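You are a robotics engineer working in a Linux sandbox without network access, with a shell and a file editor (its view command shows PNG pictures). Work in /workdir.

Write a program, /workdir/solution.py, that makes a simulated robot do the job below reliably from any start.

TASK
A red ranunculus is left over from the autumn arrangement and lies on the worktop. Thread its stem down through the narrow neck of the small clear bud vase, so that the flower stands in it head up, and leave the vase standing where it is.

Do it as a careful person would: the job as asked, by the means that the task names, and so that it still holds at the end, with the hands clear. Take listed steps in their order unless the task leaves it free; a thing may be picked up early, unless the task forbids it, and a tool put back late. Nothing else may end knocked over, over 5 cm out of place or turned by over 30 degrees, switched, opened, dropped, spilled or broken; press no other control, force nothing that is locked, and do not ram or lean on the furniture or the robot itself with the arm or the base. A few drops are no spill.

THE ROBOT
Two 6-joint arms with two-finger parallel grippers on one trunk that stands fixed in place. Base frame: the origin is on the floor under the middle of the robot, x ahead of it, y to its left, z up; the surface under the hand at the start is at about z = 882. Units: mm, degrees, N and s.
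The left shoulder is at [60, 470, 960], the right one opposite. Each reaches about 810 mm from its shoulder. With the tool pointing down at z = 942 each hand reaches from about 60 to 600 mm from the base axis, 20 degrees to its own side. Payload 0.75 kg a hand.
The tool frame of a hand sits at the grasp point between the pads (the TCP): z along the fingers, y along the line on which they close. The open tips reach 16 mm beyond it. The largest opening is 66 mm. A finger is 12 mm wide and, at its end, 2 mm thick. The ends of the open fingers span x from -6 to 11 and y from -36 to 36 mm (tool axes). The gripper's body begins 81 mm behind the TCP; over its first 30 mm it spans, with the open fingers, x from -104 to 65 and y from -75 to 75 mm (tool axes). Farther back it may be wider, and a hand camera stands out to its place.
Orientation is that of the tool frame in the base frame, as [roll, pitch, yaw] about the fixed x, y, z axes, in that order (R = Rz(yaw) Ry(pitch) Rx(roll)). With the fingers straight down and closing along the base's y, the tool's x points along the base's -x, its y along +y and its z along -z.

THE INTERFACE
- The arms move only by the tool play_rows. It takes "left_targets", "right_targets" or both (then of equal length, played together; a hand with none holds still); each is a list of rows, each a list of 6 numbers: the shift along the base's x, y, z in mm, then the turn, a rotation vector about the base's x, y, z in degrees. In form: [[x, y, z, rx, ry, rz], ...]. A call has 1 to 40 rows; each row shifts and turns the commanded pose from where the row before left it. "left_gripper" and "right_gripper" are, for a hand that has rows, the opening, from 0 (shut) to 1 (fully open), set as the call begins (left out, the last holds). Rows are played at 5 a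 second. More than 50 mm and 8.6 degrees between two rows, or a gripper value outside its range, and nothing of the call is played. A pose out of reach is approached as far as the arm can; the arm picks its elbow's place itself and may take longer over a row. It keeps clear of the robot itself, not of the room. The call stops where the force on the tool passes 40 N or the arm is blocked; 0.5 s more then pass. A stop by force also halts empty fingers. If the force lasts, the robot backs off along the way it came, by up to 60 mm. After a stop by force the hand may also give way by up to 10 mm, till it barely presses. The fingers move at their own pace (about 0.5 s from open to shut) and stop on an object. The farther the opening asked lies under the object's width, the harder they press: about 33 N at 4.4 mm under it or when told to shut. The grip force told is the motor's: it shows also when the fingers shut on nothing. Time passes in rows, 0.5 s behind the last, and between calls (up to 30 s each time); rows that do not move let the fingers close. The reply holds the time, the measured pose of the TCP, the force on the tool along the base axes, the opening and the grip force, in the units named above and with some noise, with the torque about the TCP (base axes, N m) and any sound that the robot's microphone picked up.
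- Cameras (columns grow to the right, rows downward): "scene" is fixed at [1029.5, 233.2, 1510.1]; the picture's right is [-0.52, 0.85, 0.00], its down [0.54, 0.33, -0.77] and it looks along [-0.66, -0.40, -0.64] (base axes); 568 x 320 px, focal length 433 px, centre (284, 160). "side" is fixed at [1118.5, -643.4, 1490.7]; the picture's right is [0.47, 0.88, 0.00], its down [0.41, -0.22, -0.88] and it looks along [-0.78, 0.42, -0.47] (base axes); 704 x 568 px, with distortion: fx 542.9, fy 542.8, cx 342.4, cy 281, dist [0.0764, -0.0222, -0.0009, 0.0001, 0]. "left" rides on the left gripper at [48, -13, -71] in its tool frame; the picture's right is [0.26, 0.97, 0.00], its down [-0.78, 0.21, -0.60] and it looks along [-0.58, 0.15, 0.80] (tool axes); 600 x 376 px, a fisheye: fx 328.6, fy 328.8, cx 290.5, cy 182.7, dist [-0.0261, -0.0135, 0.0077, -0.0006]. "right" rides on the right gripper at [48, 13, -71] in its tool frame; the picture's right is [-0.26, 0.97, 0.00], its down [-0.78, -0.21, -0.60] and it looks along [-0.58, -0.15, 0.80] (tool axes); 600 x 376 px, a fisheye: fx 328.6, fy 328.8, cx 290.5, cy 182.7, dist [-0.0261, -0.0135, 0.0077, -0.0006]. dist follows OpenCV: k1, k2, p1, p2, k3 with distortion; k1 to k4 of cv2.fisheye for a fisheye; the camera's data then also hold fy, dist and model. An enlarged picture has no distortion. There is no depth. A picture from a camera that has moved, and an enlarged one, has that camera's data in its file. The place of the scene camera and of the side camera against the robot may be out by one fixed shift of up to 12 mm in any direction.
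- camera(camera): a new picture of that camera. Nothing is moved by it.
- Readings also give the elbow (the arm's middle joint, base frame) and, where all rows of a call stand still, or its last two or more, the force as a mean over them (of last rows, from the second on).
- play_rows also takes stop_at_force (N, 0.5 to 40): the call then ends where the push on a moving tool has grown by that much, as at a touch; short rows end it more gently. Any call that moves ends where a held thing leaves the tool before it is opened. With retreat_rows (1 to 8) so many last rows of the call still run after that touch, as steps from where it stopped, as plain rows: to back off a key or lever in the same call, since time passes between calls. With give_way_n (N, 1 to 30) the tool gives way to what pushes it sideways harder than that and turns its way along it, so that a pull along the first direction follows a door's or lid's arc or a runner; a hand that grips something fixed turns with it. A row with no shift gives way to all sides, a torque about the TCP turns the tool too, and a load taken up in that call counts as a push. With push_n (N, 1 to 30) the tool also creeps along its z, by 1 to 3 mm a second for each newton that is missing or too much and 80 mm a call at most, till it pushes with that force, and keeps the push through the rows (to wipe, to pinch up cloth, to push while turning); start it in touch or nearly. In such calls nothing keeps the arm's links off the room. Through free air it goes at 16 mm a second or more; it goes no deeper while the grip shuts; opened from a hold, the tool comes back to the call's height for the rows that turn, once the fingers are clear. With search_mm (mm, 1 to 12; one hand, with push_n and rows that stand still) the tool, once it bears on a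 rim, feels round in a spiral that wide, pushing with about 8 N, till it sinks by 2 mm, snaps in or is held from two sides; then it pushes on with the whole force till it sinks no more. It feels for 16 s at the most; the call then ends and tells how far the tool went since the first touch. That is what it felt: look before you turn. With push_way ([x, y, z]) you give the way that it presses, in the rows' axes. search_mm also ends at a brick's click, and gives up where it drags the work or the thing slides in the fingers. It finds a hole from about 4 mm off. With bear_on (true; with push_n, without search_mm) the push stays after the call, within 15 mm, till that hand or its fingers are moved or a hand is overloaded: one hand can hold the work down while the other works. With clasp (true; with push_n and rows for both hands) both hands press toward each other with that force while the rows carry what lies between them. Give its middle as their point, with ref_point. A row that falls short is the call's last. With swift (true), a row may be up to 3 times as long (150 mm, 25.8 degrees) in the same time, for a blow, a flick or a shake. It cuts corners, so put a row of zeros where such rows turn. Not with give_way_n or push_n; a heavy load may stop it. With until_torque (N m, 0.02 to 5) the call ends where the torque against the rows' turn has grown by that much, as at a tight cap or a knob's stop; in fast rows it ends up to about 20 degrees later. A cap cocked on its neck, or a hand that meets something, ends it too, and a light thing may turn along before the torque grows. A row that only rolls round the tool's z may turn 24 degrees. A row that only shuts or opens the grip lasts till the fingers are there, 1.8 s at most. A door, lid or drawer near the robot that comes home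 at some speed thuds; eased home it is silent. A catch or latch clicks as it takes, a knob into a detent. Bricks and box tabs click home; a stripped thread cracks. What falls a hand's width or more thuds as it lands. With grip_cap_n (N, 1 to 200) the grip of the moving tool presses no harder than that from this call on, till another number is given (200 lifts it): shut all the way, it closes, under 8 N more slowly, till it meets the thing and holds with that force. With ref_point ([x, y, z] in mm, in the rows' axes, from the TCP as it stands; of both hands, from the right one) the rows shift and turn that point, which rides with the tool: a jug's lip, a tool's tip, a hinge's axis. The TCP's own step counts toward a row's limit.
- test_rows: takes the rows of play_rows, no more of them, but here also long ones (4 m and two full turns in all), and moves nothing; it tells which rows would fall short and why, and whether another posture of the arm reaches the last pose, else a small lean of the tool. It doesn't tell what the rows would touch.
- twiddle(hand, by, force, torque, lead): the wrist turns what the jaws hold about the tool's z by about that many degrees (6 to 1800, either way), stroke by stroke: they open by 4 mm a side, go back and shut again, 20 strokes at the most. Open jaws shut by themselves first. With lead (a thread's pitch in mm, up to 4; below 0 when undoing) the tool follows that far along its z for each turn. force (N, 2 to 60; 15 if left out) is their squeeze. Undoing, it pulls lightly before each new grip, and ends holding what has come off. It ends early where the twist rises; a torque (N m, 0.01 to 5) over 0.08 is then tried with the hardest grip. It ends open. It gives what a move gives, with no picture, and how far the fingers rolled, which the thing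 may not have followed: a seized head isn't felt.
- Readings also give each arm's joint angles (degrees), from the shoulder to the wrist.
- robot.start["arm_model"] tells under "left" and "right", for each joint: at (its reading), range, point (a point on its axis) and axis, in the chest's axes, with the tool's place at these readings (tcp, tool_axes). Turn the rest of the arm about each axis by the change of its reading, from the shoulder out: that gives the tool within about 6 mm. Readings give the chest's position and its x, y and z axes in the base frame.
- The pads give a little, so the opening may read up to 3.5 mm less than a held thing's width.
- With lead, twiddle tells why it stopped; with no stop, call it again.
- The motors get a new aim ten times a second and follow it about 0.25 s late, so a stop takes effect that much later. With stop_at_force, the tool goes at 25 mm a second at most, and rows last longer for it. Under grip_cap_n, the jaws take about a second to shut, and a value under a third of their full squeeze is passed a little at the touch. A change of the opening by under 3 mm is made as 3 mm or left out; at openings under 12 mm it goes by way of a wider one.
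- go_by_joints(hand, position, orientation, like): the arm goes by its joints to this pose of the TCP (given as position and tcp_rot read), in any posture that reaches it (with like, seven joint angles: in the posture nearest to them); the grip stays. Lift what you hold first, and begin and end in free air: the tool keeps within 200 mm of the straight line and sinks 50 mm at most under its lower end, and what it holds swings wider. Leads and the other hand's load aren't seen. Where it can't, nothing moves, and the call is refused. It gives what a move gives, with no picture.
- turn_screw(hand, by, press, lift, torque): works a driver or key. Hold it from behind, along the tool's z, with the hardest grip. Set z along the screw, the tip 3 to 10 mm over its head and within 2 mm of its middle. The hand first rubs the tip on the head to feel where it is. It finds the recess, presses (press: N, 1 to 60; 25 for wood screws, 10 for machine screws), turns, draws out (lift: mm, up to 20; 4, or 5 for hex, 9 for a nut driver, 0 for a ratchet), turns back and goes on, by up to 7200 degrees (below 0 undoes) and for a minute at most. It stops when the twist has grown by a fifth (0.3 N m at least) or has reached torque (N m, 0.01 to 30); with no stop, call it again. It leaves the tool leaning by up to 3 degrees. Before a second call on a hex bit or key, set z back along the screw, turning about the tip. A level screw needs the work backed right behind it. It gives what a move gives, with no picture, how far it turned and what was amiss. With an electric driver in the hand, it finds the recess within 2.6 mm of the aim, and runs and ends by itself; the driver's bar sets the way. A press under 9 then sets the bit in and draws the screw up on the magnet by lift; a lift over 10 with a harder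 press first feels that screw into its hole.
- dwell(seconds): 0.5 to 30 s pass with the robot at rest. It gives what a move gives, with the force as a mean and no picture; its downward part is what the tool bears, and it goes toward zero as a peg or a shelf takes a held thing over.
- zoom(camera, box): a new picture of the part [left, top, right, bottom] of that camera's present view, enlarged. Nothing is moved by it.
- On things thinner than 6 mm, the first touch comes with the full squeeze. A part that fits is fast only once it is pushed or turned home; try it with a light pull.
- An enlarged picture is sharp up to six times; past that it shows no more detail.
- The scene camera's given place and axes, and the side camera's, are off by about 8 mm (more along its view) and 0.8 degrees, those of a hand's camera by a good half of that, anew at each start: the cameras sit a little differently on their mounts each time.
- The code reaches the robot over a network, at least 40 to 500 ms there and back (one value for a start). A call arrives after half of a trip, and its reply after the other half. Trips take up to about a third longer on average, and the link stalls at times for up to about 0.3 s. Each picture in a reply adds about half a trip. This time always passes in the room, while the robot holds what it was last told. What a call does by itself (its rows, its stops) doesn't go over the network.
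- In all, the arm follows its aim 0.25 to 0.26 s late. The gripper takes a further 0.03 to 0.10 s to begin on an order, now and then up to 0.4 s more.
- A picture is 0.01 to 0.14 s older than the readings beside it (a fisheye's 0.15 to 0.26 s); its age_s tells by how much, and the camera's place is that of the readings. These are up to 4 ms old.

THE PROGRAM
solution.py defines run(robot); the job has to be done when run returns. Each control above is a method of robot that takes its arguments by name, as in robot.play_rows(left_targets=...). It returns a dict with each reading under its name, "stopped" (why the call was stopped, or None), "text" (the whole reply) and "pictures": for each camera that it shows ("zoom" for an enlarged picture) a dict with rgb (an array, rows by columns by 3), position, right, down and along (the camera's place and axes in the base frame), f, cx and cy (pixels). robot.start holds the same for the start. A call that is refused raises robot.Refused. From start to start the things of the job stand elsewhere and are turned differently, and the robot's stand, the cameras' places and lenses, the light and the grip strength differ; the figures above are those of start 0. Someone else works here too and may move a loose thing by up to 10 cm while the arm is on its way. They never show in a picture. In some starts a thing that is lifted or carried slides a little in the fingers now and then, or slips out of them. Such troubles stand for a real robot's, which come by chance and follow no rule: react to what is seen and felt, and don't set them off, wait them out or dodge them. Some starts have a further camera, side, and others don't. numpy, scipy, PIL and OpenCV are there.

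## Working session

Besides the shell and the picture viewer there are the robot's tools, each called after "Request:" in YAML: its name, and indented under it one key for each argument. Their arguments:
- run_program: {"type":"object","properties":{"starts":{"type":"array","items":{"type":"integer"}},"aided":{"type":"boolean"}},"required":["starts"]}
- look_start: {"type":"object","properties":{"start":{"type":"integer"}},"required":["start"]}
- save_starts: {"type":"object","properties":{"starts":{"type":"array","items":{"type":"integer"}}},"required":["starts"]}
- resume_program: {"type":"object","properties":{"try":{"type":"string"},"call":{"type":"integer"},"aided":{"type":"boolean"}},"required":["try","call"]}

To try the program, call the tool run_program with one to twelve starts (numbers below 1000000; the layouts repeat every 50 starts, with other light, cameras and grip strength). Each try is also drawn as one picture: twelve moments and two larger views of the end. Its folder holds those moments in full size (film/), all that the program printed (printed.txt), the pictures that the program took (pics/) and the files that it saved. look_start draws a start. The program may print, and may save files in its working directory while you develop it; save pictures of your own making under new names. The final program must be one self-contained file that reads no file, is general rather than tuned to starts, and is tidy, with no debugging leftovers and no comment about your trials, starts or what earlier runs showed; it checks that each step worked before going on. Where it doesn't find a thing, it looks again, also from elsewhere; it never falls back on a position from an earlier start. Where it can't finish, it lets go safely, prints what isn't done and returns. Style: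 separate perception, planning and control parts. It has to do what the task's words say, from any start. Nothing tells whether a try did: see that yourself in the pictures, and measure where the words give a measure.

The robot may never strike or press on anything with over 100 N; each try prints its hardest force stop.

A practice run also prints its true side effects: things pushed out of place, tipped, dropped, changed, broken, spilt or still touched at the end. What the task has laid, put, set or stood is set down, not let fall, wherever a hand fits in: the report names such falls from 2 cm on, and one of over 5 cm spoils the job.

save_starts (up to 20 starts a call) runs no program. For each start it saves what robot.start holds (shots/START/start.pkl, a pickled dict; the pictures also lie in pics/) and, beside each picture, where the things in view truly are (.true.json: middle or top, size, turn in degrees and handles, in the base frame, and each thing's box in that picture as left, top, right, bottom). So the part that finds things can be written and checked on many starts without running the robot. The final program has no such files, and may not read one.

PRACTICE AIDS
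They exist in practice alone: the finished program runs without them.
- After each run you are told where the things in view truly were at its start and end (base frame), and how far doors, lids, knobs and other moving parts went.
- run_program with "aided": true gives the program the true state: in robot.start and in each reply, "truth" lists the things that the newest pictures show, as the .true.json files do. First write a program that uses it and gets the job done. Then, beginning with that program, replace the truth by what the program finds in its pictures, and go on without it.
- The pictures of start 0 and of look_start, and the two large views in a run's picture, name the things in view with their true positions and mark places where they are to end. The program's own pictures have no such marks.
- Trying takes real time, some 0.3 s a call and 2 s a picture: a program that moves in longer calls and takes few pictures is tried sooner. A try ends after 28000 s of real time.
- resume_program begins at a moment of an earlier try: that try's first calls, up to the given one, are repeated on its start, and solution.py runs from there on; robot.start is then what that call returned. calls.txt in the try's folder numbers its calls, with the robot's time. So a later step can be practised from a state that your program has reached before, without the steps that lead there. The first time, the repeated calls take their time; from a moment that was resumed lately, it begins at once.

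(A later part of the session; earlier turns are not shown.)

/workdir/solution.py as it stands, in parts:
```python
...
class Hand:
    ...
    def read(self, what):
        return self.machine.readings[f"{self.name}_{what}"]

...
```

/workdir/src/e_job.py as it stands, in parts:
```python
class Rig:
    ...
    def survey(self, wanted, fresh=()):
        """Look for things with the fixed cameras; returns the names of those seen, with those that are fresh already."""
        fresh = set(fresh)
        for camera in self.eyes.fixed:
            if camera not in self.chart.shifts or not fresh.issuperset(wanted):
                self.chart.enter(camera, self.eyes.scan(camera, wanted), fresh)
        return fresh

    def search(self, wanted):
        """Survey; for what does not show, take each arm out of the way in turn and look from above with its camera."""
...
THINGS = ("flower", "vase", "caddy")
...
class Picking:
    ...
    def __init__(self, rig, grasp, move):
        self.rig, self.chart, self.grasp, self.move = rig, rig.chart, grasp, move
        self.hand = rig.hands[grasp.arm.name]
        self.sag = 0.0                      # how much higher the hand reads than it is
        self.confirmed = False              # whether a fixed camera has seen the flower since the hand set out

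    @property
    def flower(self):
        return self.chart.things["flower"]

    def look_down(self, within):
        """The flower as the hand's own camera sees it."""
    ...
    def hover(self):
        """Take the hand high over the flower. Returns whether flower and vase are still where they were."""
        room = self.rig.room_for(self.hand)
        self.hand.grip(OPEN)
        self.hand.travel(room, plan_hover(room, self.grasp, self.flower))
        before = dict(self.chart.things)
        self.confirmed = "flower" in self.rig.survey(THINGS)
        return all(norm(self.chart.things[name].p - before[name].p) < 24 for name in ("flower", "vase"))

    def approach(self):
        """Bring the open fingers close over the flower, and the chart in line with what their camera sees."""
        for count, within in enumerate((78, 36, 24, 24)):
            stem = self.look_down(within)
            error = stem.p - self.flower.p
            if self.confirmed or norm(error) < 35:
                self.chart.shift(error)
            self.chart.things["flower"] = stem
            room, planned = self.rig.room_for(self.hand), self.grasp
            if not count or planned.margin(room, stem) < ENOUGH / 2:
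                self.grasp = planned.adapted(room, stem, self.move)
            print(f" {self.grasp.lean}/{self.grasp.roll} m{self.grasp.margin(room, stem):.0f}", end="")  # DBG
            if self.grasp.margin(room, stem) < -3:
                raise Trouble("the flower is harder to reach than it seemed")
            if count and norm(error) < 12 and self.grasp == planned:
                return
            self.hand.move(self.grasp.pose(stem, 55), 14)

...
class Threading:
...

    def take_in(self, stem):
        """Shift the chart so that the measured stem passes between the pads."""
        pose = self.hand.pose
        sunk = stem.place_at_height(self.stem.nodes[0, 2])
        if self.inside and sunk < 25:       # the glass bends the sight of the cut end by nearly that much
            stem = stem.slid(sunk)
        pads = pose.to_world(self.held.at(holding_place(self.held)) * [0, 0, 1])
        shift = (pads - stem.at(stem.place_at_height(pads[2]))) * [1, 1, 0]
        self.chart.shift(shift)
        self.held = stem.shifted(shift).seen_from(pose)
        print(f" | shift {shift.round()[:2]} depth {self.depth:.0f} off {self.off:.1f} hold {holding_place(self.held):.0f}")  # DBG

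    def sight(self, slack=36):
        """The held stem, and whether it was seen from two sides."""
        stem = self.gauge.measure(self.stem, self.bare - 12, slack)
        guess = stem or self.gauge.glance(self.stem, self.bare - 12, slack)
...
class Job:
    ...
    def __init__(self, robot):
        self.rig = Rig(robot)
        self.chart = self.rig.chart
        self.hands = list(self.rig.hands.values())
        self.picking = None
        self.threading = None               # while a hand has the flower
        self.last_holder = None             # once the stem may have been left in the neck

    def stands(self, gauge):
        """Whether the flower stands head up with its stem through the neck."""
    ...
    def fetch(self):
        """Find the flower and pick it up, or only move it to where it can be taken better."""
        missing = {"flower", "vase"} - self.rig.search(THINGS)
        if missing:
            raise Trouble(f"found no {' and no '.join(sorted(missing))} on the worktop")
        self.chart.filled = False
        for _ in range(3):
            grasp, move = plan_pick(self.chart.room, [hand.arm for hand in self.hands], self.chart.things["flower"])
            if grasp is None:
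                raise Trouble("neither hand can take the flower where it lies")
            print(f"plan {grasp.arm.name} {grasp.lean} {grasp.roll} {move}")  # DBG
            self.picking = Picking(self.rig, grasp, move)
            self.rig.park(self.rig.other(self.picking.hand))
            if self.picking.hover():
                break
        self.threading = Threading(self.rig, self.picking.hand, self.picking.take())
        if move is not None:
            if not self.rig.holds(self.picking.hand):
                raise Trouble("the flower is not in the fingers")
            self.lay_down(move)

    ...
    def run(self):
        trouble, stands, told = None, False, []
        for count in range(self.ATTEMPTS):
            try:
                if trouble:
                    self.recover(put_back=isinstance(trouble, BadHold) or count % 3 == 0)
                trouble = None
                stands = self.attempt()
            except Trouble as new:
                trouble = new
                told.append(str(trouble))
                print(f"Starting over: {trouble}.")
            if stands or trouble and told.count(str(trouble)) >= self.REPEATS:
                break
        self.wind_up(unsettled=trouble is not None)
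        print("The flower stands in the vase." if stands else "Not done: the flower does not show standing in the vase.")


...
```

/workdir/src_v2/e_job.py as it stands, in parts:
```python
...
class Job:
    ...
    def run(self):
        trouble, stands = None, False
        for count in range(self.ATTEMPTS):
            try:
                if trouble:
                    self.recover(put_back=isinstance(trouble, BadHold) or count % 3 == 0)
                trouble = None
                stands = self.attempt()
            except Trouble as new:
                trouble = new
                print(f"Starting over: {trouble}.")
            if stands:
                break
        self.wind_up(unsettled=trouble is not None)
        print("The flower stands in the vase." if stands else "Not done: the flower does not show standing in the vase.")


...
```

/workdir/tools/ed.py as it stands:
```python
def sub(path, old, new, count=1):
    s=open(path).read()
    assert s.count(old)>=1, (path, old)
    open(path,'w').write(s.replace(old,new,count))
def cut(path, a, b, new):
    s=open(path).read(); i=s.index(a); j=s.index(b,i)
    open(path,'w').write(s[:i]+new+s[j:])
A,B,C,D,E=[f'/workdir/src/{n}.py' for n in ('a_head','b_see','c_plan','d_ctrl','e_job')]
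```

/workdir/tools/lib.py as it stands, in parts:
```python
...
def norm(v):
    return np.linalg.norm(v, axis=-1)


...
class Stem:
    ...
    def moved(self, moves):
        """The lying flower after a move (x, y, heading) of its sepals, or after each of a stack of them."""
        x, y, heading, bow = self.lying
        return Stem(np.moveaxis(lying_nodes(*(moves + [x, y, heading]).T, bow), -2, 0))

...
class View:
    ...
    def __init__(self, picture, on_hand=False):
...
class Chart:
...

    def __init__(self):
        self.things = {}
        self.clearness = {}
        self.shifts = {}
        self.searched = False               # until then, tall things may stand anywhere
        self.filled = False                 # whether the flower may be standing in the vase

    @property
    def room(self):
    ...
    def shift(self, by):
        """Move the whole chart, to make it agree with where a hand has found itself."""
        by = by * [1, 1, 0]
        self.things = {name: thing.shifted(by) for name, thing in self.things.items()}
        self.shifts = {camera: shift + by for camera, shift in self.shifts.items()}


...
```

```bash
cd /workdir; cat src/c_plan.py; cat src/x_fault.py; cat tools/build.sh tools/fault.sh
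```

```text
# ======================================================================================
# Planning
# ======================================================================================

AXIS_Y = np.array([0.0, 1.0, 0.0])
HOLD_AT = 97.0                      # on the bare stem, just under the leaves
LEAST_HOLD = 70.0                   # held lower, the flower would have too far to sink
OPEN, PICK_OPENING = 66.0, 26.0
RIM_GAP = 22.0                      # between the held point of the stem and the rim
THREAD_DEPTHS = np.array([-30.0, 15, 40, 58, HOLD_AT - RIM_GAP])
ENOUGH = 30.0                       # a margin beyond which more is no better
DOUBT = 12.0                        # a shortfall that may vanish once a hand's own camera has looked


class Arm:
    """Kinematics and shape of one arm. Joints are in radians, each about the +z or +y of its link."""

    def __init__(self, name, start):
        model = start["arm_model"][name]
        point = np.array(model["point"])
        self.name = name
        self.sign = np.array([model["axis"][0][2], 1, 1] * 2).round()[[0, 1, 2, 3, 4, 0]]
        self.shoulder = np.array(start["chest position"]) + point[1]
        upper = point[3] - point[1]
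        self.upper, self.fore = norm(upper), norm(point[5] - point[3])
        self.hand = norm(np.array(model["tcp"]) - point[5])
        azimuth = np.radians(model["at"][0]) * self.sign[0]
        outward = upper[0] * np.cos(azimuth) + upper[1] * np.sin(azimuth)
        self.crank = np.arctan2(outward, upper[2]) - np.radians(model["at"][1])
        self.limits = np.radians(np.delete(np.array(model["range"]), 2, 0))
        self.limits[4, 0] = np.radians(10)      # one wrist posture only, and off its singularity

    def joints(self, reading):
        return np.radians(np.delete(reading, 2)) * self.sign

    def forward(self, q):
        """Tool pose, elbow and wrist for joint angles q."""
        base = about(UP, q[..., 0])
        elbow = self.shoulder + self.upper * (base @ about(AXIS_Y, q[..., 1] + self.crank))[..., 2]
        forearm = base @ about(AXIS_Y, q[..., 1] + q[..., 2])
        wrist = elbow + self.fore * forearm[..., 2]
        R = forearm @ about(UP, q[..., 3]) @ about(AXIS_Y, q[..., 4]) @ about(UP, q[..., 5])
        return Pose(wrist + self.hand * R[..., 2], R), elbow, wrist

    def inverse(self, pose):
        """Joint angles for tool poses, and the room to the limits of reach and joints (mm)."""
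        d = pose.p - self.hand * pose.R[..., 2] - self.shoulder
        longest = self.upper + self.fore
        span = np.clip(norm(d), 60, longest - 3)            # a straight arm misjudges forces
        lean = np.arctan2(norm(d[..., :2]), d[..., 2])
        upper = lean - np.arccos((self.upper ** 2 + span ** 2 - self.fore ** 2) / (2 * self.upper * span))
        fore = lean + np.arccos((self.fore ** 2 + span ** 2 - self.upper ** 2) / (2 * self.fore * span))
        azimuth = np.arctan2(d[..., 1], d[..., 0])
        M = np.swapaxes(about(UP, azimuth) @ about(AXIS_Y, fore), -1, -2) @ pose.R
        q = np.stack([azimuth, upper - self.crank, fore - upper + self.crank,
                      np.arctan2(M[..., 1, 2], M[..., 0, 2]), np.arccos(np.clip(M[..., 2, 2], -1, 1)),
                      np.arctan2(M[..., 2, 1], -M[..., 2, 0])], -1)
        joint_room = np.minimum(q - self.limits[:, 0], self.limits[:, 1] - q).min(-1)
        return q, np.minimum(1.5 * (longest - 8 - norm(d)), 3 * (np.degrees(joint_room) - 2))

    def boxes(self, opening):
        """The hand as boxes in the tool frame (low and high corners); the first three are the fingers."""
        w = opening / 2
        camera = sorted(self.sign[0] * np.array([-2, 30]))
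        return np.array([[[-12, -w - 8, -5], [12, w + 8, 16]],
                         [[-22, -w - 16, -35], [22, w + 16, -5]],
                         [[-33, -w - 26, -76], [33, w + 26, -35]],
                         [[-27, -75, -111], [27, 75, -76]],
                         [[-32, -30, -225], [32, 30, -111]],
                         [[-106, -26, -158], [-30, 26, -92]],
                         [[25, camera[0], -102], [66, camera[1], -70]]], float)

    def skin(self, opening):
        """Points on the boxes of the hand."""
        return np.vstack([grid(*[np.linspace(a, b, 2 + int((b - a) / 50)) for a, b in box.T])
                          for box in self.boxes(opening)])

    def links(self, elbow, wrist):
        """Balls along the upper arm and the forearm."""
        t = np.linspace(0, 1, 8)[:, None]
        upper = self.shoulder + t[2:] * (elbow - self.shoulder)[..., None, :]
        fore = elbow[..., None, :] + t * (wrist - elbow)[..., None, :]
        return np.concatenate([upper, fore], -2), 40.0

    def balls(self, q):
        """The whole arm as balls, for the other arm to keep clear of."""
        pose, elbow, wrist = self.forward(q)
        links, radius = self.links(elbow, wrist)
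        hand = pose.to_world(self.skin(OPEN))
        return np.vstack([links, hand]), np.r_[np.full(len(links), radius + 10), np.full(len(hand), 20.0)]


@dataclass
class Room:
    """What an arm has to keep clear of: the worktop, the vase, the caddy and further balls."""
    vase: np.ndarray = None
    caddy: Pose = None
    others: list = field(default_factory=list)
    floor: float = TABLE_Z
    filled: bool = False                # the flower stands in the vase

    def plus(self, *balls):
        return replace(self, others=self.others + list(balls))

    def balls(self):
        groups = list(self.others)
        if self.vase is not None:
            heights = np.array([10, 36, 70, 88, 101, 114, 127, 140])
            groups.append((self.vase + heights[:, None] * UP, np.array([36, 36, 17, 12, 12, 12, 12, 15])))
            if self.filled:
                groups.append(standing_stem(self.vase).balls())
        if not groups:
            return np.full((1, 3), 1e4), np.zeros(1)
        return np.vstack([g[0] for g in groups]), np.concatenate([g[1] for g in groups])

    def caddy_distance(self, points):
        if self.caddy is None:
            return np.full(points.shape[:-1], np.inf)
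        local = self.caddy.to_local(points)
        x, y = CADDY_HALF
        beside = box_distance(local[..., :2], CADDY_CORNER - CADDY_HALF, CADDY_HALF - CADDY_CORNER) - CADDY_CORNER
        above = local[..., 2] - CADDY_HEIGHT
        body = np.hypot(np.maximum(beside, 0), np.maximum(above, 0)) + np.minimum(np.maximum(beside, above), 0)
        handle = box_distance(local, np.array([-x - 36, -y - 7, 140]), np.array([8, y + 7, 168]))
        return np.minimum(body, handle)

    def clearance(self, arm, q, opening, held=None, near_table=False):
        """Least distance of the arm, and of a flower that it holds, from the room, for a stack of q."""
        pose, elbow, wrist = arm.forward(q)
        centres, radii = self.balls()
        boxes = arm.boxes(opening)
        skin = pose.to_world(arm.skin(opening))
        links, link_radius = arm.links(elbow, wrist)
        local = pose.to_local(centres)[..., None, :]
        body = skin[..., arm.skin(opening)[:, 2] < -70, :] if near_table else skin
        gaps = [(box_distance(local, boxes[:, 0], boxes[:, 1]).min(-1) - radii).min(-1),
                (norm(links[..., None, :] - centres) - radii).min((-1, -2)) - link_radius,
                self.caddy_distance(skin).min(-1),
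                self.caddy_distance(links).min(-1) - link_radius,
                body[..., 2].min(-1) - self.floor,
                norm(skin[..., :2]).min(-1) - 60]
        if held is not None:
            points, sizes = held.balls()
            points = pose.to_world(points)
            gaps += [((norm(points[..., None, :] - centres) - radii).min(-1) - sizes).min(-1),
                     (self.caddy_distance(points) - sizes).min(-1)]
            if not near_table:
                gaps.append((points[..., 2] - sizes).min(-1) - self.floor)
        return np.min(gaps, axis=0)

    def margin(self, arm, pose, opening, **more):
        """The lesser of clearance and room to the arm's limits, for a stack of tool poses."""
        q, room = arm.inverse(pose)
        within = room > 0
        if within.any():
            room[within] = np.minimum(room[within], self.clearance(arm, q[within], opening, **more))
        return room

    def hides(self, eyes, targets, arm=None, q=None):
        """Whether the caddy, or the given arm, stands between each eye and any of the targets."""
        t = np.r_[np.linspace(0.02, 0.5, 25), np.linspace(0.54, 0.95, 10)][:, None, None]
        points = (targets + t * (eyes[:, None, None, :] - targets)).reshape(len(eyes), -1, 3)
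        gap = self.caddy_distance(points).min(-1)
        if arm is not None:
            pose, elbow, wrist = arm.forward(q)
            boxes = arm.boxes(10.0)[1:]
            links, radius = arm.links(elbow, wrist)
            gap = np.min([gap, box_distance(pose.to_local(points)[..., None, :], boxes[:, 0], boxes[:, 1]).min((1, 2)),
                          norm(points[..., None, :] - links).min((1, 2)) - radius], axis=0)
        return gap < 4


def joint_line(a, b):
    steps = int(np.abs(b - a).max() / np.radians(2.5)) + 2
    return np.linspace(a, b, steps)


def plan_path(room, arm, start, goal, opening, held=None):
    """Joint angles along a clear way between two postures, or None."""
    def gaps(path):
        return room.clearance(arm, path, opening, held)

    ends = gaps(np.array([start, goal]))

    def clear(path, enough):
        places = arm.forward(path)[0].p
        from_ends = norm(places[:, None] - places[[0, -1]])
        return (gaps(path) >= np.minimum((ends - 3 + 0.15 * from_ends).min(-1), enough)).all()

    def raised(q, up, back=0):
        pose = arm.forward(q)[0]
        inward = unit((arm.shoulder - pose.p) * [1, 1, 0])
        for share in (0, 0.4, 0.8):
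            lifted, reach = arm.inverse(pose.shifted(up * (UP + share * inward) - back * pose.R[:, 2]))
            if reach > 0:
                return lifted
        return q

    lifts = [(0, 0), (60, 0), (60, 50), (130, 0), (130, 60), (220, 0)]
    routes = [[raised(start, *a), raised(goal, *b)] for a, b in sorted(itertools.product(lifts, repeat=2), key=np.sum)]
    rng = np.random.default_rng(0)
    for scatter in np.linspace(0.15, 0.8, 150):
        via = np.clip((start + goal) / 2 + scatter * rng.normal(size=6) - [0, 0.3, 0.1, 0, 0, 0],
                      arm.limits[:, 0] + 0.1, arm.limits[:, 1] - 0.1)
        via[2] = max(via[2], 0.5)
        routes.append([raised(start, *lifts[rng.integers(3)]), via, raised(goal, *lifts[rng.integers(3)])])
    for enough, route in itertools.product((35, 24), routes):
        stops = [start] + route + [goal]
        path = np.vstack([joint_line(a, b) for a, b in zip(stops, stops[1:])])
        if clear(path, enough):
            return path
    return None


@dataclass
class Grasp:
    """A hold on a lying stem: leaning toward the head and rolled about the stem (degrees)."""
    arm: Arm
    lean: float
    roll: float

    @property
    def awkwardness(self):
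        """What a leaning or rolled hold costs, in mm of margin."""
        return 0.05 * self.lean + 0.5 * max(self.lean - 18, 0) + 0.2 * abs(self.roll) + 0.3 * max(abs(self.roll) - 15, 0)

    def pose(self, stem, back=0.0):
        """The tool pose with the fingertips on the worktop, or drawn back from there with the leaves in view."""
        point, along = stem.at(HOLD_AT), stem.tangent(HOLD_AT)
        lean, roll = np.radians([self.lean, self.roll])
        plumb = unit(along * along[..., 2:] - UP)
        down = np.cos(roll) * plumb + np.sin(roll) * np.cross(along, plumb)
        z = np.cos(lean) * down - np.sin(lean) * along
        x = np.cos(lean) * along + np.sin(lean) * down
        R = np.stack([x, np.cross(z, x), z], -1)
        tips = grid([-6, 7], [-PICK_OPENING / 2 - 2, PICK_OPENING / 2 + 2], [16])
        spare = point[..., 2] + (R[..., 2, :] @ tips.T).min(-1) - TABLE_Z
        depth = (spare / z[..., 2])[..., None]
        return Pose(point - (depth + back) * z + 0.2 * back * x, R)

    def margin(self, room, stem):
        """The margin of the way down to a lying flower, or to each of a stack of them."""
        poses = Pose.stack([self.pose(stem, back) for back in (0, 25, 55)])
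        return room.margin(self.arm, poses, PICK_OPENING + 10, near_table=True).min(0)

    def worth(self, room, stem):
        return np.minimum(self.margin(room, stem), ENOUGH) - self.awkwardness

    def adapted(self, room, stem, move):
        """This hold or a like one, whichever best suits the flower as it lies and after the move, if any."""
        stems = [stem] if move is None else [stem, stem.moved(move)]
        return max((grasp for grasp in grasps([self.arm]) if grasp.lean >= self.lean),
                   key=lambda grasp: min(grasp.worth(room, each) for each in stems) + 2 * (grasp == self))


def grasps(arms):
    return [Grasp(*choice) for choice in itertools.product(arms, (0, 10, 18, 25, 30), (0, -15, 15, -28, 28))]


def plan_hover(room, grasp, stem):
    """A pose high over the lying flower from which the hand's camera sees it."""
    point = stem.at(HOLD_AT)
    axis = unit(np.cross(UP, grasp.arm.shoulder - point))
    poses = []
    for back, tilt in itertools.product((170, 135, 100), (0, 10, 20, 30)):
        pose, R = grasp.pose(stem, back), about(axis, np.radians(tilt))
        poses.append(Pose(point + R @ (pose.p - point), R @ pose.R))
    margins = room.margin(grasp.arm, Pose.stack(poses), OPEN)
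    return poses[(np.minimum(margins, 50) - 1.5 * np.arange(len(poses))).argmax()]


def threading_poses(held, vase, depth, azimuths):
    """Tool poses that put so much of the held stem down the middle of the neck, for each tool azimuth."""
    at_mouth = max(depth, 0.0)
    in_neck = max(at_mouth - 55.0, 0.0)
    upright = turn_between(held.at(at_mouth + 1) - held.at(in_neck), UP)
    R = about(UP, np.asarray(azimuths) - np.arctan2(upright[1, 2], upright[0, 2])) @ upright
    pin = held.at(at_mouth) + (held.at((at_mouth + in_neck) / 2) - (held.at(at_mouth) + held.at(in_neck)) / 2) / 2
    return Pose(vase + (VASE_HEIGHT + at_mouth - depth) * UP - R @ pin, R)


def plan_threading(room, arm, held, now=None):
    """Tool azimuths at THREAD_DEPTHS that keep the best margins with the least turning, and those
    margins. now is the arm's posture where it already holds the flower over the vase."""
    azimuths = np.radians(np.arange(-120, 150, 2.5))
    poses = [threading_poses(held, room.vase, depth, azimuths) for depth in THREAD_DEPTHS]
    margins = np.array([replace(room, vase=None).margin(arm, pose, 10.0) for pose in poses])
    rolls = np.array([arm.inverse(pose)[0][:, [3, 5]] for pose in poses])
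    costs = np.maximum(ENOUGH - margins, 0) ** 2 / 10 - 0.05 * np.minimum(margins, 70)
    swing = np.degrees(np.abs(azimuths[:, None] - azimuths))
    total, choices = costs[0], []
    if now is not None:
        total = total + 0.3 * np.degrees(np.abs(rolls[0] - now[[3, 5]]).max(-1))
    for k in range(1, len(costs)):
        flips = np.abs(rolls[k][:, None] - rolls[k - 1]).max(-1) > np.radians(60)
        step = total + 0.1 * swing + 0.02 * swing ** 2 + 1e6 * flips
        choices.append(step.argmin(1))
        total = step.min(1) + np.minimum(costs[k], 60 if k == len(costs) - 1 else np.inf)
    chain = [total.argmin()]
    for choice in reversed(choices):
        chain.insert(0, choice[chain[0]])
    return azimuths[chain], margins[np.arange(len(chain)), chain]


def holding_place(held):
    """How far from its cut end a stem, given in the tool frame, passes between the pads."""
    s = np.arange(0.0, STEM_LENGTH)
    return s[np.abs(held.at(s)[:, 0]).argmin()]


def off_middle(stem, vase):
    """How far an upright stem lies from the middle of the neck, or its end from there while it is still outside."""
    heights = np.linspace(VASE_HEIGHT - 60, VASE_HEIGHT, 5) + TABLE_Z
    return norm((stem.at(np.maximum(stem.place_at_height(heights), 0)) - vase)[:, :2]).max()


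def standing_stem(vase):
    """About where the flower comes to stand, with its leaves in the mouth."""
    return Stem(vase + np.outer(VASE_HEIGHT - RESTING_DEPTH + np.linspace(0, STEM_LENGTH, 3), UP))


def laying_pose(held, R, place):
    """The tool pose, turned about as R, that makes the held stem lie as the stem place does."""
    R = turn_between(R @ (held.nodes[2] - held.nodes[0]), place.nodes[2] - place.nodes[0]) @ R
    return Pose(place.nodes[[0, 2]].mean(0) - R @ held.nodes[[0, 2]].mean(0), R)


def way_back(pose):
    """The shift that takes open fingers off the flower: level ones stay under its head."""
    back = -pose.R[:, 2]
    return 55 * back if back[2] > 0.7 else 55 * unit(back * [1, 1, 0]) + 15 * UP


def plan_release(room, arm, pose):
    """The widest opening that there is room for, and poses a little back from the standing flower, to
    be tried in turn: rising takes a finger off the rim, sinking frees a leaf or sepal that lies on one."""
    room = replace(room, vase=None)
    opening = next((wide for wide in (OPEN, 58.0) if room.clearance(arm, arm.inverse(pose)[0], wide) > 6), 50.0)
    back = 20 * unit(way_back(pose) * [1, 1, 0])
    poses = Pose.stack([pose.shifted(back + rise * UP) for rise in (0, 8, -10, -20)])
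    margins = room.margin(arm, poses, opening)
    return opening, [poses[k] for k in range(len(margins)) if margins[k] > min(margins[:2].max() - 3, 8)]


def moves_on_worktop(room, stem):
    """Moves (x, y, heading) that leave the flower lying free, among things that the worktop bears."""
    corners = room.caddy.to_world(grid([-70, 70], [-80, 80], [0])) if room.caddy else np.zeros((0, 3))
    hull = ConvexHull(np.vstack([stem.nodes, stem.head, room.vase, corners])[:, :2])
    steps = np.arange(-150, 151, 25.0)
    moves = grid(steps, steps, np.radians([-60, -30, 0, 30, 60]))
    points = Stem(stem.moved(moves).nodes[:, :, None]).at(np.linspace(0, STEM_LENGTH + HEAD_MIDDLE, 7))
    borne = (points[..., :2] @ hull.equations[:, :2].T + hull.equations[:, 2]).max((1, 2)) < 35
    free = np.minimum(norm((points - room.vase)[..., :2]) - VASE_RADIUS, room.caddy_distance(points)).min(1) > 55
    return moves[borne & free]


def effort(moves):
    """What moving the flower so far costs, in mm of margin."""
    return 0.02 * norm(moves * [1, 1, STEM_LENGTH / 2])


def plan_layings(room, grasp, held, stem, move):
    """Tool poses that set the held flower down so much away from where it lay, or near there, the best
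    first. The last ones are for a flower that has turned in the fingers too far to be laid level."""
    moves = np.vstack([move, moves_on_worktop(room, stem)])
    values = np.minimum(grasp.worth(room, stem.moved(moves)), 5) - 5 * effort(moves - move)
    places = [stem.moved(each) for each in moves[np.argsort(-values)[:40]]]
    ways = []
    for poses in ([laying_pose(held, grasp.pose(place).R, place) for place in places], [grasp.pose(place) for place in places]):
        margins = room.margin(grasp.arm, Pose.stack(poses), PICK_OPENING + 10, near_table=True)
        ways += [pose for pose, margin in zip(poses, margins) if margin > -3][:4]
    return ways


def plan_pick(room, arms, stem):
    """A hold for threading the flower, and None; or, where no hold suits both the flower's place
    and the vase's, a hold for moving it and that move."""
    def threading_margin(grasp):
        margins = plan_threading(room, grasp.arm, stem.seen_from(grasp.pose(stem)))[1]
        return min(margins[:-1].min(), max(margins[-1], 0) + 8)

    threading = {(g.arm, g.lean): threading_margin(g) for g in grasps(arms) if g.roll == 0}

    def worth(grasp, flowers):
        return np.minimum(grasp.worth(room, flowers), threading[grasp.arm, grasp.lean] - grasp.awkwardness)

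    direct = max(grasps(arms), key=lambda g: worth(g, stem))
    value = worth(direct, stem)
    moves = moves_on_worktop(room, stem) if value < ENOUGH / 3 else []
    if len(moves):
        flowers = stem.moved(moves)
        usable = [g for g in grasps(arms) if abs(g.roll) < 20 and threading[g.arm, g.lean] - g.awkwardness > value + 5]
        movers = sorted(grasps(arms), key=lambda g: -g.worth(room, stem))[:10]
        moving = np.array([np.minimum(g.worth(room, flowers), g.worth(room, stem)) for g in movers])
        then = np.max([worth(g, flowers) + 0.1 * np.minimum(g.margin(room, flowers), 2 * ENOUGH) for g in usable]
                      + [np.full(len(moves), -np.inf)], axis=0)
        values = np.minimum(moving.max(0) + 6, then) - 6 - effort(moves)
        best = values.argmax()
        if values[best] > max(value + 3, -8 - DOUBT):
            return movers[moving[:, best].argmax()], moves[best]
    return (direct if value + direct.awkwardness > -DOUBT else None), None


def camera_poses(room, arm, mount, eyes, target):
    """Tool poses that put the hand's camera at the eyes and aim it at the target, each rolled
    about its view to where the arm has the most room; and their margins."""
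    along = unit(target - eyes)
    down = unit(UP - along * along[..., 2:])
    rolls = np.radians(np.arange(-180, 180, 30.0))
    R = np.stack([np.cross(down, along), down, along], -1) @ about(UP, rolls)[:, None] @ mount.R.T
    poses = Pose(eyes - R @ mount.p, R)
    margins = np.array([room.margin(arm, poses[k], OPEN) for k in range(len(rolls))])
    best = (np.minimum(margins, 70) - 3 * np.abs(rolls)[:, None]).argmax(0), np.arange(len(eyes))
    return poses[best], margins[best]


def spread(eyes, vase):
    """How well views from the eyes fix an upright line over the vase: 0 from one side, 1 from two at right angles."""
    sides = unit((np.reshape(eyes, (-1, 3)) - vase)[:, :2])
    return np.linalg.eigvalsh(sides.T @ sides)[0]


def plan_vantages(room, arm, mount, holder, postures, stem, eyes_known, eyes_tried):
    """Tool poses from which the free hand's camera sees mouth and stem past the holding arm, the most telling first."""
    mouth = room.vase + VASE_HEIGHT * UP
    azimuth, rise, distance = grid(np.radians(np.arange(-180, 180, 15.0)), np.radians([30, 40, 50, 60]), [250, 330, 420]).T
    eyes = mouth + distance[:, None] * np.stack([np.cos(azimuth) * np.cos(rise), np.sin(azimuth) * np.cos(rise), np.sin(rise)], 1)
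    poses, margins = camera_poses(room.plus(holder.balls(postures[0]), holder.balls(postures[-1])), arm, mount, eyes, mouth - 15 * UP)
    usable = (margins > 15) & ~room.hides(eyes, mouth + np.outer([-60, -30, 0], UP), holder, postures[0])
    for tried in eyes_tried:
        usable &= norm(eyes - tried) > 90
    stem_hidden = room.hides(eyes, stem.at([5, 35]), holder, postures[0])
    hidden_later = room.hides(eyes, mouth + np.outer([-50, -20], UP), holder, postures[-1])
    spreads = np.array([spread(eyes_known + [eye], room.vase) for eye in eyes])
    values = (100 * np.minimum(spreads, 0.6) - 0.7 * np.degrees(rise) - 0.08 * distance - 0.8 * np.maximum(55 - margins, 0)
              - 60 * stem_hidden - 20 * hidden_later)
    return [poses[k] for k in np.argsort(-values) if usable[k]]


def parking_pose(arm):
    """Fingers down, drawn in and out to the arm's own side."""
    offset = [225, 40, 225] if arm.name == "left" else [220, -170, 200]
    return Pose(arm.shoulder + offset, np.diag([-1.0, 1.0, -1.0]))


def plan_lookouts(room, arm, mount):
    """Tool poses from which the hand's camera surveys the worktop from high up."""
    eyes = np.array([[400.0, 230, 1290], [290, 140, 1290]]) * [1, np.sign(arm.shoulder[1]), 1]
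    poses, margins = camera_poses(room, arm, mount, eyes, np.array([480.0, 100, TABLE_Z + 70]))
    return [poses[k] for k in range(len(eyes)) if margins[k] > 10]


FAULTS = @FAULTS@
_job_run = Job.run
def _faulty_run(self):
    robot = self.rig.hands["left"].machine.robot
    seed = int(abs(robot.start["pictures"]["scene"]["position"][0] * 10) + abs(robot.start["right_position"][1] * 10))
    rng = np.random.default_rng(seed)
    fault = FAULTS[seed % len(FAULTS)]
    done = []
    print("plan FAULT", fault)
    def once(name):
        if name == fault and not done:
            done.append(1); print(f"\n*** fault {name}")
            return True
    def drop(hand, wide=0.5):
        for g in (wide, 0.0):
            robot.play_rows(**{f"{hand.name}_targets": [[0] * 6] * 4, f"{hand.name}_gripper": g})
    def away():
        a = rng.uniform(0, 6.28); v = rng.uniform(50, 100) * np.array([np.cos(a), np.sin(a), 0]); print(v.round()); return v
    def wrap(cls, name, before=None, after=None):
        f = getattr(cls, name)
        def g(s, *a, **k):
            if before: before(s, *a)
            r = f(s, *a, **k)
            if after: after(s, *a)
            return r
        setattr(cls, name, g)
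    def slide(s):
        c = s.held.at(holding_place(s.held)); R = about(AXIS_Y, np.radians(rng.choice([-22, 22])))
        s.held = Stem((s.held.nodes - c) @ R.T + c).slid(rng.choice([-15, 10])); s.taken_at = holding_place(s.held)
    wrap(Threading, "present", before=lambda s: (once("slip_lift") and drop(s.hand), once("slide") and slide(s)),
         after=lambda s: (once("slip_over") and drop(s.hand), once("sink_over") and drop(s.hand, 0.12)))
    wrap(Threading, "go", after=lambda s, d, p: d > 10 and (once("slip_feed") and drop(s.hand), once("sink_feed") and drop(s.hand, 0.12)))
    follow = Hand.follow
    def follow2(s, path, pace):
        if s.shut and pace == 20 and once("slip_travel"):
            k = int(len(path) * rng.uniform(0.3, 0.8)); follow(s, path[:k], pace); drop(s); return follow(s, path[k:], pace)
        return follow(s, path, pace)
    Hand.follow = follow2
    def move_thing(chart, name):
        for _ in range(50):
            t = chart.things[name].shifted(away())
            room = chart.room
            if room.caddy_distance(t.p + 100 * UP) > 60 and all(norm((t.p - o.p)[:2]) > 110 for n, o in chart.things.items() if n != name):
                break
        v = t.p - chart.things[name].p; chart.things[name] = t
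        return v
    wrap(Rig, "search", after=lambda s, w: (once("moved_flower") and move_thing(s.chart, "flower"), once("moved_vase") and move_thing(s.chart, "vase")))
    wrap(Picking, "take", before=lambda s: once("moved_flower_late") and move_thing(s.chart, "flower"))
    wrap(Threading, "plan", before=lambda s, *a: once("moved_vase_carry") and move_thing(s.chart, "vase"))
    def late(s):
        v = unit((s.hand.arm.shoulder - s.chart.vase) * [1, 1, 0]) * 70
        s.chart.things["vase"] = s.chart.things["vase"].shifted(v)
        for k, f in list(s.gauge.fixes.items()): s.gauge.fixes[k] = Pose(f.p - v, f.R)
        s.hand.move(s.hand.pose.shifted(v))
    wrap(Threading, "feed", before=lambda s: once("moved_vase_late") and late(s))
    _job_run(self)
Job.run = _faulty_run
#!/bin/bash
cd /workdir; cat src/a_head.py src/b_see.py src/c_plan.py src/d_ctrl.py src/e_job.py > solution.py
[ "$1" = final ] && sed -i '/# DBG$/d' solution.py
python -m py_compile solution.py && wc -l solution.py
#!/bin/bash
cd /workdir; tools/build.sh; sed "s/@FAULTS@/$1/" src/x_fault.py >> solution.py; python3 -m py_compile solution.py
```

```bash
cd /workdir; cp -r src src_v4; cat > /tmp/e1.py <<'EOF'
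import sys; sys.path.insert(0,'tools')
from ed import *
sub(E,'''        self.confirmed = False              # whether a fixed camera has seen the flower since the hand set out
''','')
sub(E,'''        self.confirmed = "flower" in self.rig.survey(THINGS)
''','''        self.rig.survey(THINGS)
''')
sub(E,'''    def approach(self):
        """Bring the open fingers close over the flower, and the chart in line with what their camera sees."""
        for count, within in enumerate((78, 36, 24, 24)):
            stem = self.look_down(within)
            error = stem.p - self.flower.p
            if self.confirmed or norm(error) < 35:
                self.chart.shift(error)
            self.chart.things["flower"] = stem
''','''    def take_in(self, stem):
        """Bring the chart in line with the flower that the hand's camera sees. A great difference goes
        for the other things too only if the fixed cameras show that the flower has not been moved."""
        if norm(stem.p - self.flower.p) < 30 or "flower" in self.rig.survey(["flower"]):
            if norm(stem.p - self.flower.p) < 66:
                self.chart.shift(stem.p - self.flower.p)
        self.chart.things["flower"] = stem

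    def approach(self):
        """Bring the open fingers close over the flower."""
        for count, within in enumerate((78, 36, 24, 24)):
            stem = self.look_down(within)
            error = stem.p - self.flower.p
            self.take_in(stem)
''')
sub(B,'''    def __init__(self):
        self.things = {}
        self.clearness = {}
        self.shifts = {}
        self.searched = False               # until then, tall things may stand anywhere
        self.filled = False                 # whether the flower may be standing in the vase
''','''    def __init__(self):
        self.things, self.clearness, self.shifts = {}, {}, {}
        self.searched = False               # until then, tall things may stand anywhere
        self.filled = False                 # whether the flower may be standing in the vase

    def forget(self):
        self.things, self.clearness, self.shifts, self.searched = {}, {}, {}, False
''')
sub(E,'''        self.last_holder = None             # once the stem may have been left in the neck
''','''        self.last_holder = None             # once the stem may have been left in the neck
        self.troubles = []
''')
sub(E,'''        missing = {"flower", "vase"} - self.rig.search(THINGS)
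''','''        if len(self.troubles) > 1:
            self.chart.forget()
        missing = {"flower", "vase"} - self.rig.search(THINGS)
''')
sub(E,'''        trouble, stands, told = None, False, []
''','''        trouble, stands = None, False
''')
sub(E,'''                told.append(str(trouble))
''','''                self.troubles.append(str(trouble))
''')
sub(E,'''told.count(str(trouble))''','''self.troubles.count(str(trouble))''')
EOF
python /tmp/e1.py; tools/fault.sh '["moved_flower_late","moved_flower_late","moved_flower_late","moved_flower_late","moved_flower_late"]'; grep -rh "under" runs/03[0-3]*/log.txt 2>/dev/null | grep -o "^[^[]*under [0-9.]* \[[^]]*\]" | grep -o "\[[^]]*\]$" | tr -d '[]' | awk '{d=sqrt($1*$1+$2*$2); print int(d)}' | sort -n | tail -20 | tr '\n' ' '; ls runs | tail -5
```

```text
1915 solution.py
15 16 17 18 18 18 19 20 20 21 23 25 26 26 26 28 28 31 35 40 036_start208
036_start210
036_start211
036_start218
036_start219
```

Request:
run_program:
  starts: [204,201,205,207]

```text
start 204: the program ran to its end; ended at 109 s after 68 calls; force stops 0; side effects: none; picture: runs/037_start204/film.png
truly, at the start (base frame, mm): ranunculus middle [460.0, -81.0, 893.0], turned 115.0 degrees; bud vase top [511.0, 82.0, 892.0], turned -18.0 degrees; food waste caddy handle middle [386.0, 250.0, 1033.0], turned to -94.0 degrees (shut -94.0, open 94.0); food waste caddy lid middle [481.0, 250.0, 1075.0], turned to -0.0 degrees (shut 0.0, open 108.0); food waste caddy middle [480.0, 250.0, 974.0], turned 90.0 degrees; bud vase middle [511.0, 82.0, 955.0], turned -18.0 degrees
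truly, at the end (base frame, mm): ranunculus middle [514.0, 76.0, 998.0], turned 31.0 degrees; bud vase top [511.0, 82.0, 892.0], turned -18.0 degrees; food waste caddy handle middle [386.0, 250.0, 1033.0], turned to -94.0 degrees (shut -94.0, open 94.0); food waste caddy lid middle [481.0, 250.0, 1075.0], turned to -0.0 degrees (shut 0.0, open 108.0); food waste caddy middle [480.0, 250.0, 974.0], turned 90.0 degrees
truly, parts that move: food waste caddy handle turns from -94 (shut) to 94 (open) degrees: -94 at the start, -94 to -94 on the way, -94 at the end; food waste caddy lid turns from 0 (shut) to 108 (open) degrees: -0 at the start, -0 to -0 on the way, -0 at the end; leaf mist bottle trigger turns from 0 (shut) to 20 (open) degrees: -0 at the start, -0 to -0 on the way, -0 at the end
['plan FAULT moved_flower_late', 'plan right 10 0 None', 'The flower stands in the vase.']

start 201: the program ran to its end; ended at 103 s after 69 calls; force stops 0; side effects: none; picture: runs/037_start201/film.png
truly, at the start (base frame, mm): ranunculus middle [460.0, -31.0, 893.0], turned 115.0 degrees; bud vase top [468.0, 131.0, 892.0], turned 12.0 degrees; food waste caddy handle middle [386.0, 300.0, 1033.0], turned to -94.0 degrees (shut -94.0, open 94.0); food waste caddy lid middle [481.0, 300.0, 1075.0], turned to -0.0 degrees (shut 0.0, open 108.0); bud vase middle [468.0, 131.0, 955.0], turned 12.0 degrees; food waste caddy middle [480.0, 300.0, 974.0], turned 90.0 degrees
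truly, at the end (base frame, mm): ranunculus middle [475.0, 128.0, 999.0], turned 63.0 degrees; bud vase top [468.0, 131.0, 892.0], turned 12.0 degrees; food waste caddy handle middle [386.0, 300.0, 1033.0], turned to -94.0 degrees (shut -94.0, open 94.0); food waste caddy lid middle [481.0, 300.0, 1075.0], turned to -0.0 degrees (shut 0.0, open 108.0); food waste caddy middle [480.0, 300.0, 974.0], turned 90.0 degrees
truly, parts that move: food waste caddy handle turns from -94 (shut) to 94 (open) degrees: -94 at the start, -94 to -94 on the way, -94 at the end; food waste caddy lid turns from 0 (shut) to 108 (open) degrees: -0 at the start, -0 to -0 on the way, -0 at the end; leaf mist bottle trigger turns from 0 (shut) to 20 (open) degrees: -0 at the start, -0 to -0 on the way, -0 at the end
['plan FAULT moved_flower_late', 'plan right 0 -15 None', 'The flower stands in the vase.']

start 205: the program ran to its end; ended at 133 s after 78 calls; force stops 0; side effects: none; picture: runs/037_start205/film.png
truly, at the start (base frame, mm): ranunculus middle [460.0, -31.0, 893.0], turned 115.0 degrees; bud vase top [438.0, 122.0, 892.0], turned -59.0 degrees; food waste caddy handle middle [386.0, 300.0, 1033.0], turned to -94.0 degrees (shut -94.0, open 94.0); food waste caddy lid middle [481.0, 300.0, 1075.0], turned to -0.0 degrees (shut 0.0, open 108.0); food waste caddy middle [480.0, 300.0, 974.0], turned 90.0 degrees; bud vase middle [438.0, 122.0, 955.0], turned -59.0 degrees; woody acacia branch middle [764.0, -725.0, 890.0], turned -5.0 degrees
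truly, at the end (base frame, mm): ranunculus middle [445.0, 118.0, 998.0], turned 59.0 degrees; bud vase top [438.0, 122.0, 892.0], turned -59.0 degrees; food waste caddy handle middle [386.0, 300.0, 1033.0], turned to -94.0 degrees (shut -94.0, open 94.0); food waste caddy lid middle [481.0, 300.0, 1075.0], turned to -0.0 degrees (shut 0.0, open 108.0); food waste caddy middle [480.0, 300.0, 974.0], turned 90.0 degrees
truly, parts that move: food waste caddy handle turns from -94 (shut) to 94 (open) degrees: -94 at the start, -94 to -94 on the way, -94 at the end; food waste caddy lid turns from 0 (shut) to 108 (open) degrees: -0 at the start, -0 to -0 on the way, -0 at the end; leaf mist bottle trigger turns from 0 (shut) to 20 (open) degrees: -0 at the start, -0 to -0 on the way, -0 at the end
['plan FAULT moved_flower_late', 'plan right 0 -15 None', 'The flower stands in the vase.']

start 207: the program ran to its end; ended at 122 s after 89 calls; force stops 0; side effects: none; picture: runs/037_start207/film.png
truly, at the start (base frame, mm): ranunculus middle [460.0, -31.0, 893.0], turned 115.0 degrees; bud vase top [481.0, 106.0, 892.0], turned -172.0 degrees; food waste caddy handle middle [386.0, 300.0, 1033.0], turned to -94.0 degrees (shut -94.0, open 94.0); food waste caddy lid middle [481.0, 300.0, 1075.0], turned to -0.0 degrees (shut 0.0, open 108.0); food waste caddy middle [480.0, 300.0, 974.0], turned 90.0 degrees; bud vase middle [481.0, 106.0, 955.0], turned -172.0 degrees
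truly, at the end (base frame, mm): ranunculus middle [485.0, 100.0, 999.0], turned 30.0 degrees; bud vase top [481.0, 106.0, 892.0], turned -172.0 degrees; food waste caddy handle middle [386.0, 300.0, 1033.0], turned to -94.0 degrees (shut -94.0, open 94.0); food waste caddy lid middle [481.0, 300.0, 1075.0], turned to -0.0 degrees (shut 0.0, open 108.0); food waste caddy middle [480.0, 300.0, 974.0], turned 90.0 degrees
truly, parts that move: food waste caddy handle turns from -94 (shut) to 94 (open) degrees: -94 at the start, -94 to -94 on the way, -94 at the end; food waste caddy lid turns from 0 (shut) to 108 (open) degrees: -0 at the start, -0 to -0 on the way, -0 at the end; leaf mist bottle trigger turns from 0 (shut) to 20 (open) degrees: -0 at the start, -0 to -0 on the way, -0 at the end
['plan FAULT moved_flower_late', 'plan right 0 -15 None', 'The flower stands in the vase.']
```

```bash
cd /workdir; tools/build.sh final; cat > tools/unused.py <<'EOF'
import ast, re, collections
src=open('solution.py').read(); t=ast.parse(src)
names=collections.Counter()
for n in ast.walk(t):
    if isinstance(n,ast.Name) and isinstance(n.ctx,ast.Load): names[n.id]+=1
    if isinstance(n,ast.Attribute) and isinstance(n.ctx,ast.Load): names[n.attr]+=1
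for n in ast.walk(t):
    if isinstance(n,(ast.FunctionDef,ast.ClassDef)) and not names[n.name] and not n.name.startswith('__'): print('unused def',n.name)
    if isinstance(n,(ast.Import,ast.ImportFrom)):
        for a in n.names:
            if not names[a.asname or a.name]: print('unused import',a.name)
    if isinstance(n,ast.Attribute) and isinstance(n.ctx,ast.Store) and not names[n.attr]: print('unused attr',n.attr)
for n in t.body:
    if isinstance(n,ast.Assign):
        for x in ast.walk(n.targets[0]):
            if isinstance(x,ast.Name) and not names[x.id]: print('unused const',x.id)
for f in ast.walk(t):
    if isinstance(f,ast.FunctionDef):
        st={x.id for x in ast.walk(f) if isinstance(x,ast.Name) and isinstance(x.ctx,ast.Store)}|{a.arg for a in f.args.args}
        ld={x.id for x in ast.walk(f) if isinstance(x,ast.Name) and isinstance(x.ctx,ast.Load)}
        u=st-ld-{'_','self'}
        if u: print(f.name,'unused local',u)
print('max line',max(len(l) for l in src.splitlines()), 'over120', sum(len(l)>120 for l in src.splitlines()))
EOF
python tools/unused.py; grep -n "print(\|DBG\|NO_SIDE\|open(\|truth" solution.py; awk 'length>120{print FILENAME": "FNR": "length": "$0}' solution.py
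```

```text
1888 solution.py
scan_caddy unused local {'camera'}
max line 134 over120 15
1864:                print(f"Could not get the hands clear: {trouble}.")
1878:                print(f"Starting over: {trouble}.")
1882:        print("The flower stands in the vase." if stands else "Not done: the flower does not show standing in the vase.")
solution.py: 350: 121:         parts.append((points, unit(np.cross(outward - slope[:, None] * UP, eye - points)), 1.0 * (np.abs(cosine) < 0.9)))
solution.py: 375: 121:         placed = ((pixels[part] - pivot) @ [1, 1j]) * roll * trials[:, 3:] + ((pivot + trials[:, :2]) @ [1, 1j])[:, None]
solution.py: 377: 125:         return edge_match(edges, np.dstack([placed.real, placed.imag]), np.dstack([turned.real, turned.imag]), weights[part])
solution.py: 387: 121:     on_rim, at_rim = climb(lambda t: match(fine, t, rim) / weights[rim].sum(), best, [0.5 * scale, 0.5 * scale, 0, 0], 3)
solution.py: 516: 124:     inside, outside = (view.sample(red, stems.nodes[2] + p[:, :1] * ahead + p[:, 1:2] * np.cross(UP, ahead) + p[:, 2:] * UP)
solution.py: 916: 121:         return 0.05 * self.lean + 0.5 * max(self.lean - 18, 0) + 0.2 * abs(self.roll) + 0.3 * max(abs(self.roll) - 15, 0)
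solution.py: 1060: 128:     for poses in ([laying_pose(held, grasp.pose(place).R, place) for place in places], [grasp.pose(place) for place in places]):
solution.py: 1117: 123:     azimuth, rise, distance = grid(np.radians(np.arange(-180, 180, 15.0)), np.radians([30, 40, 50, 60]), [250, 330, 420]).T
solution.py: 1118: 130:     eyes = mouth + distance[:, None] * np.stack([np.cos(azimuth) * np.cos(rise), np.sin(azimuth) * np.cos(rise), np.sin(rise)], 1)
solution.py: 1119: 134:     poses, margins = camera_poses(room.plus(holder.balls(postures[0]), holder.balls(postures[-1])), arm, mount, eyes, mouth - 15 * UP)
solution.py: 1126: 123:     values = (100 * np.minimum(spreads, 0.6) - 0.7 * np.degrees(rise) - 0.08 * distance - 0.8 * np.maximum(55 - margins, 0)
solution.py: 1416: 121:         """Look for things with the fixed cameras; returns the names of those seen, with those that are fresh already."""
solution.py: 1462: 123:         guess = view.with_pose(Pose(chart.vase + fix.p, fix.R @ view.pose.R)) if fix else view.aimed(mouth + offset, mouth)
solution.py: 1654: 122:         """The depth with the fingers just over the rim. Where they hold was seen more exactly than their height reads."""
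solution.py: 1882: 121:         print("The flower stands in the vase." if stands else "Not done: the flower does not show standing in the vase.")
```

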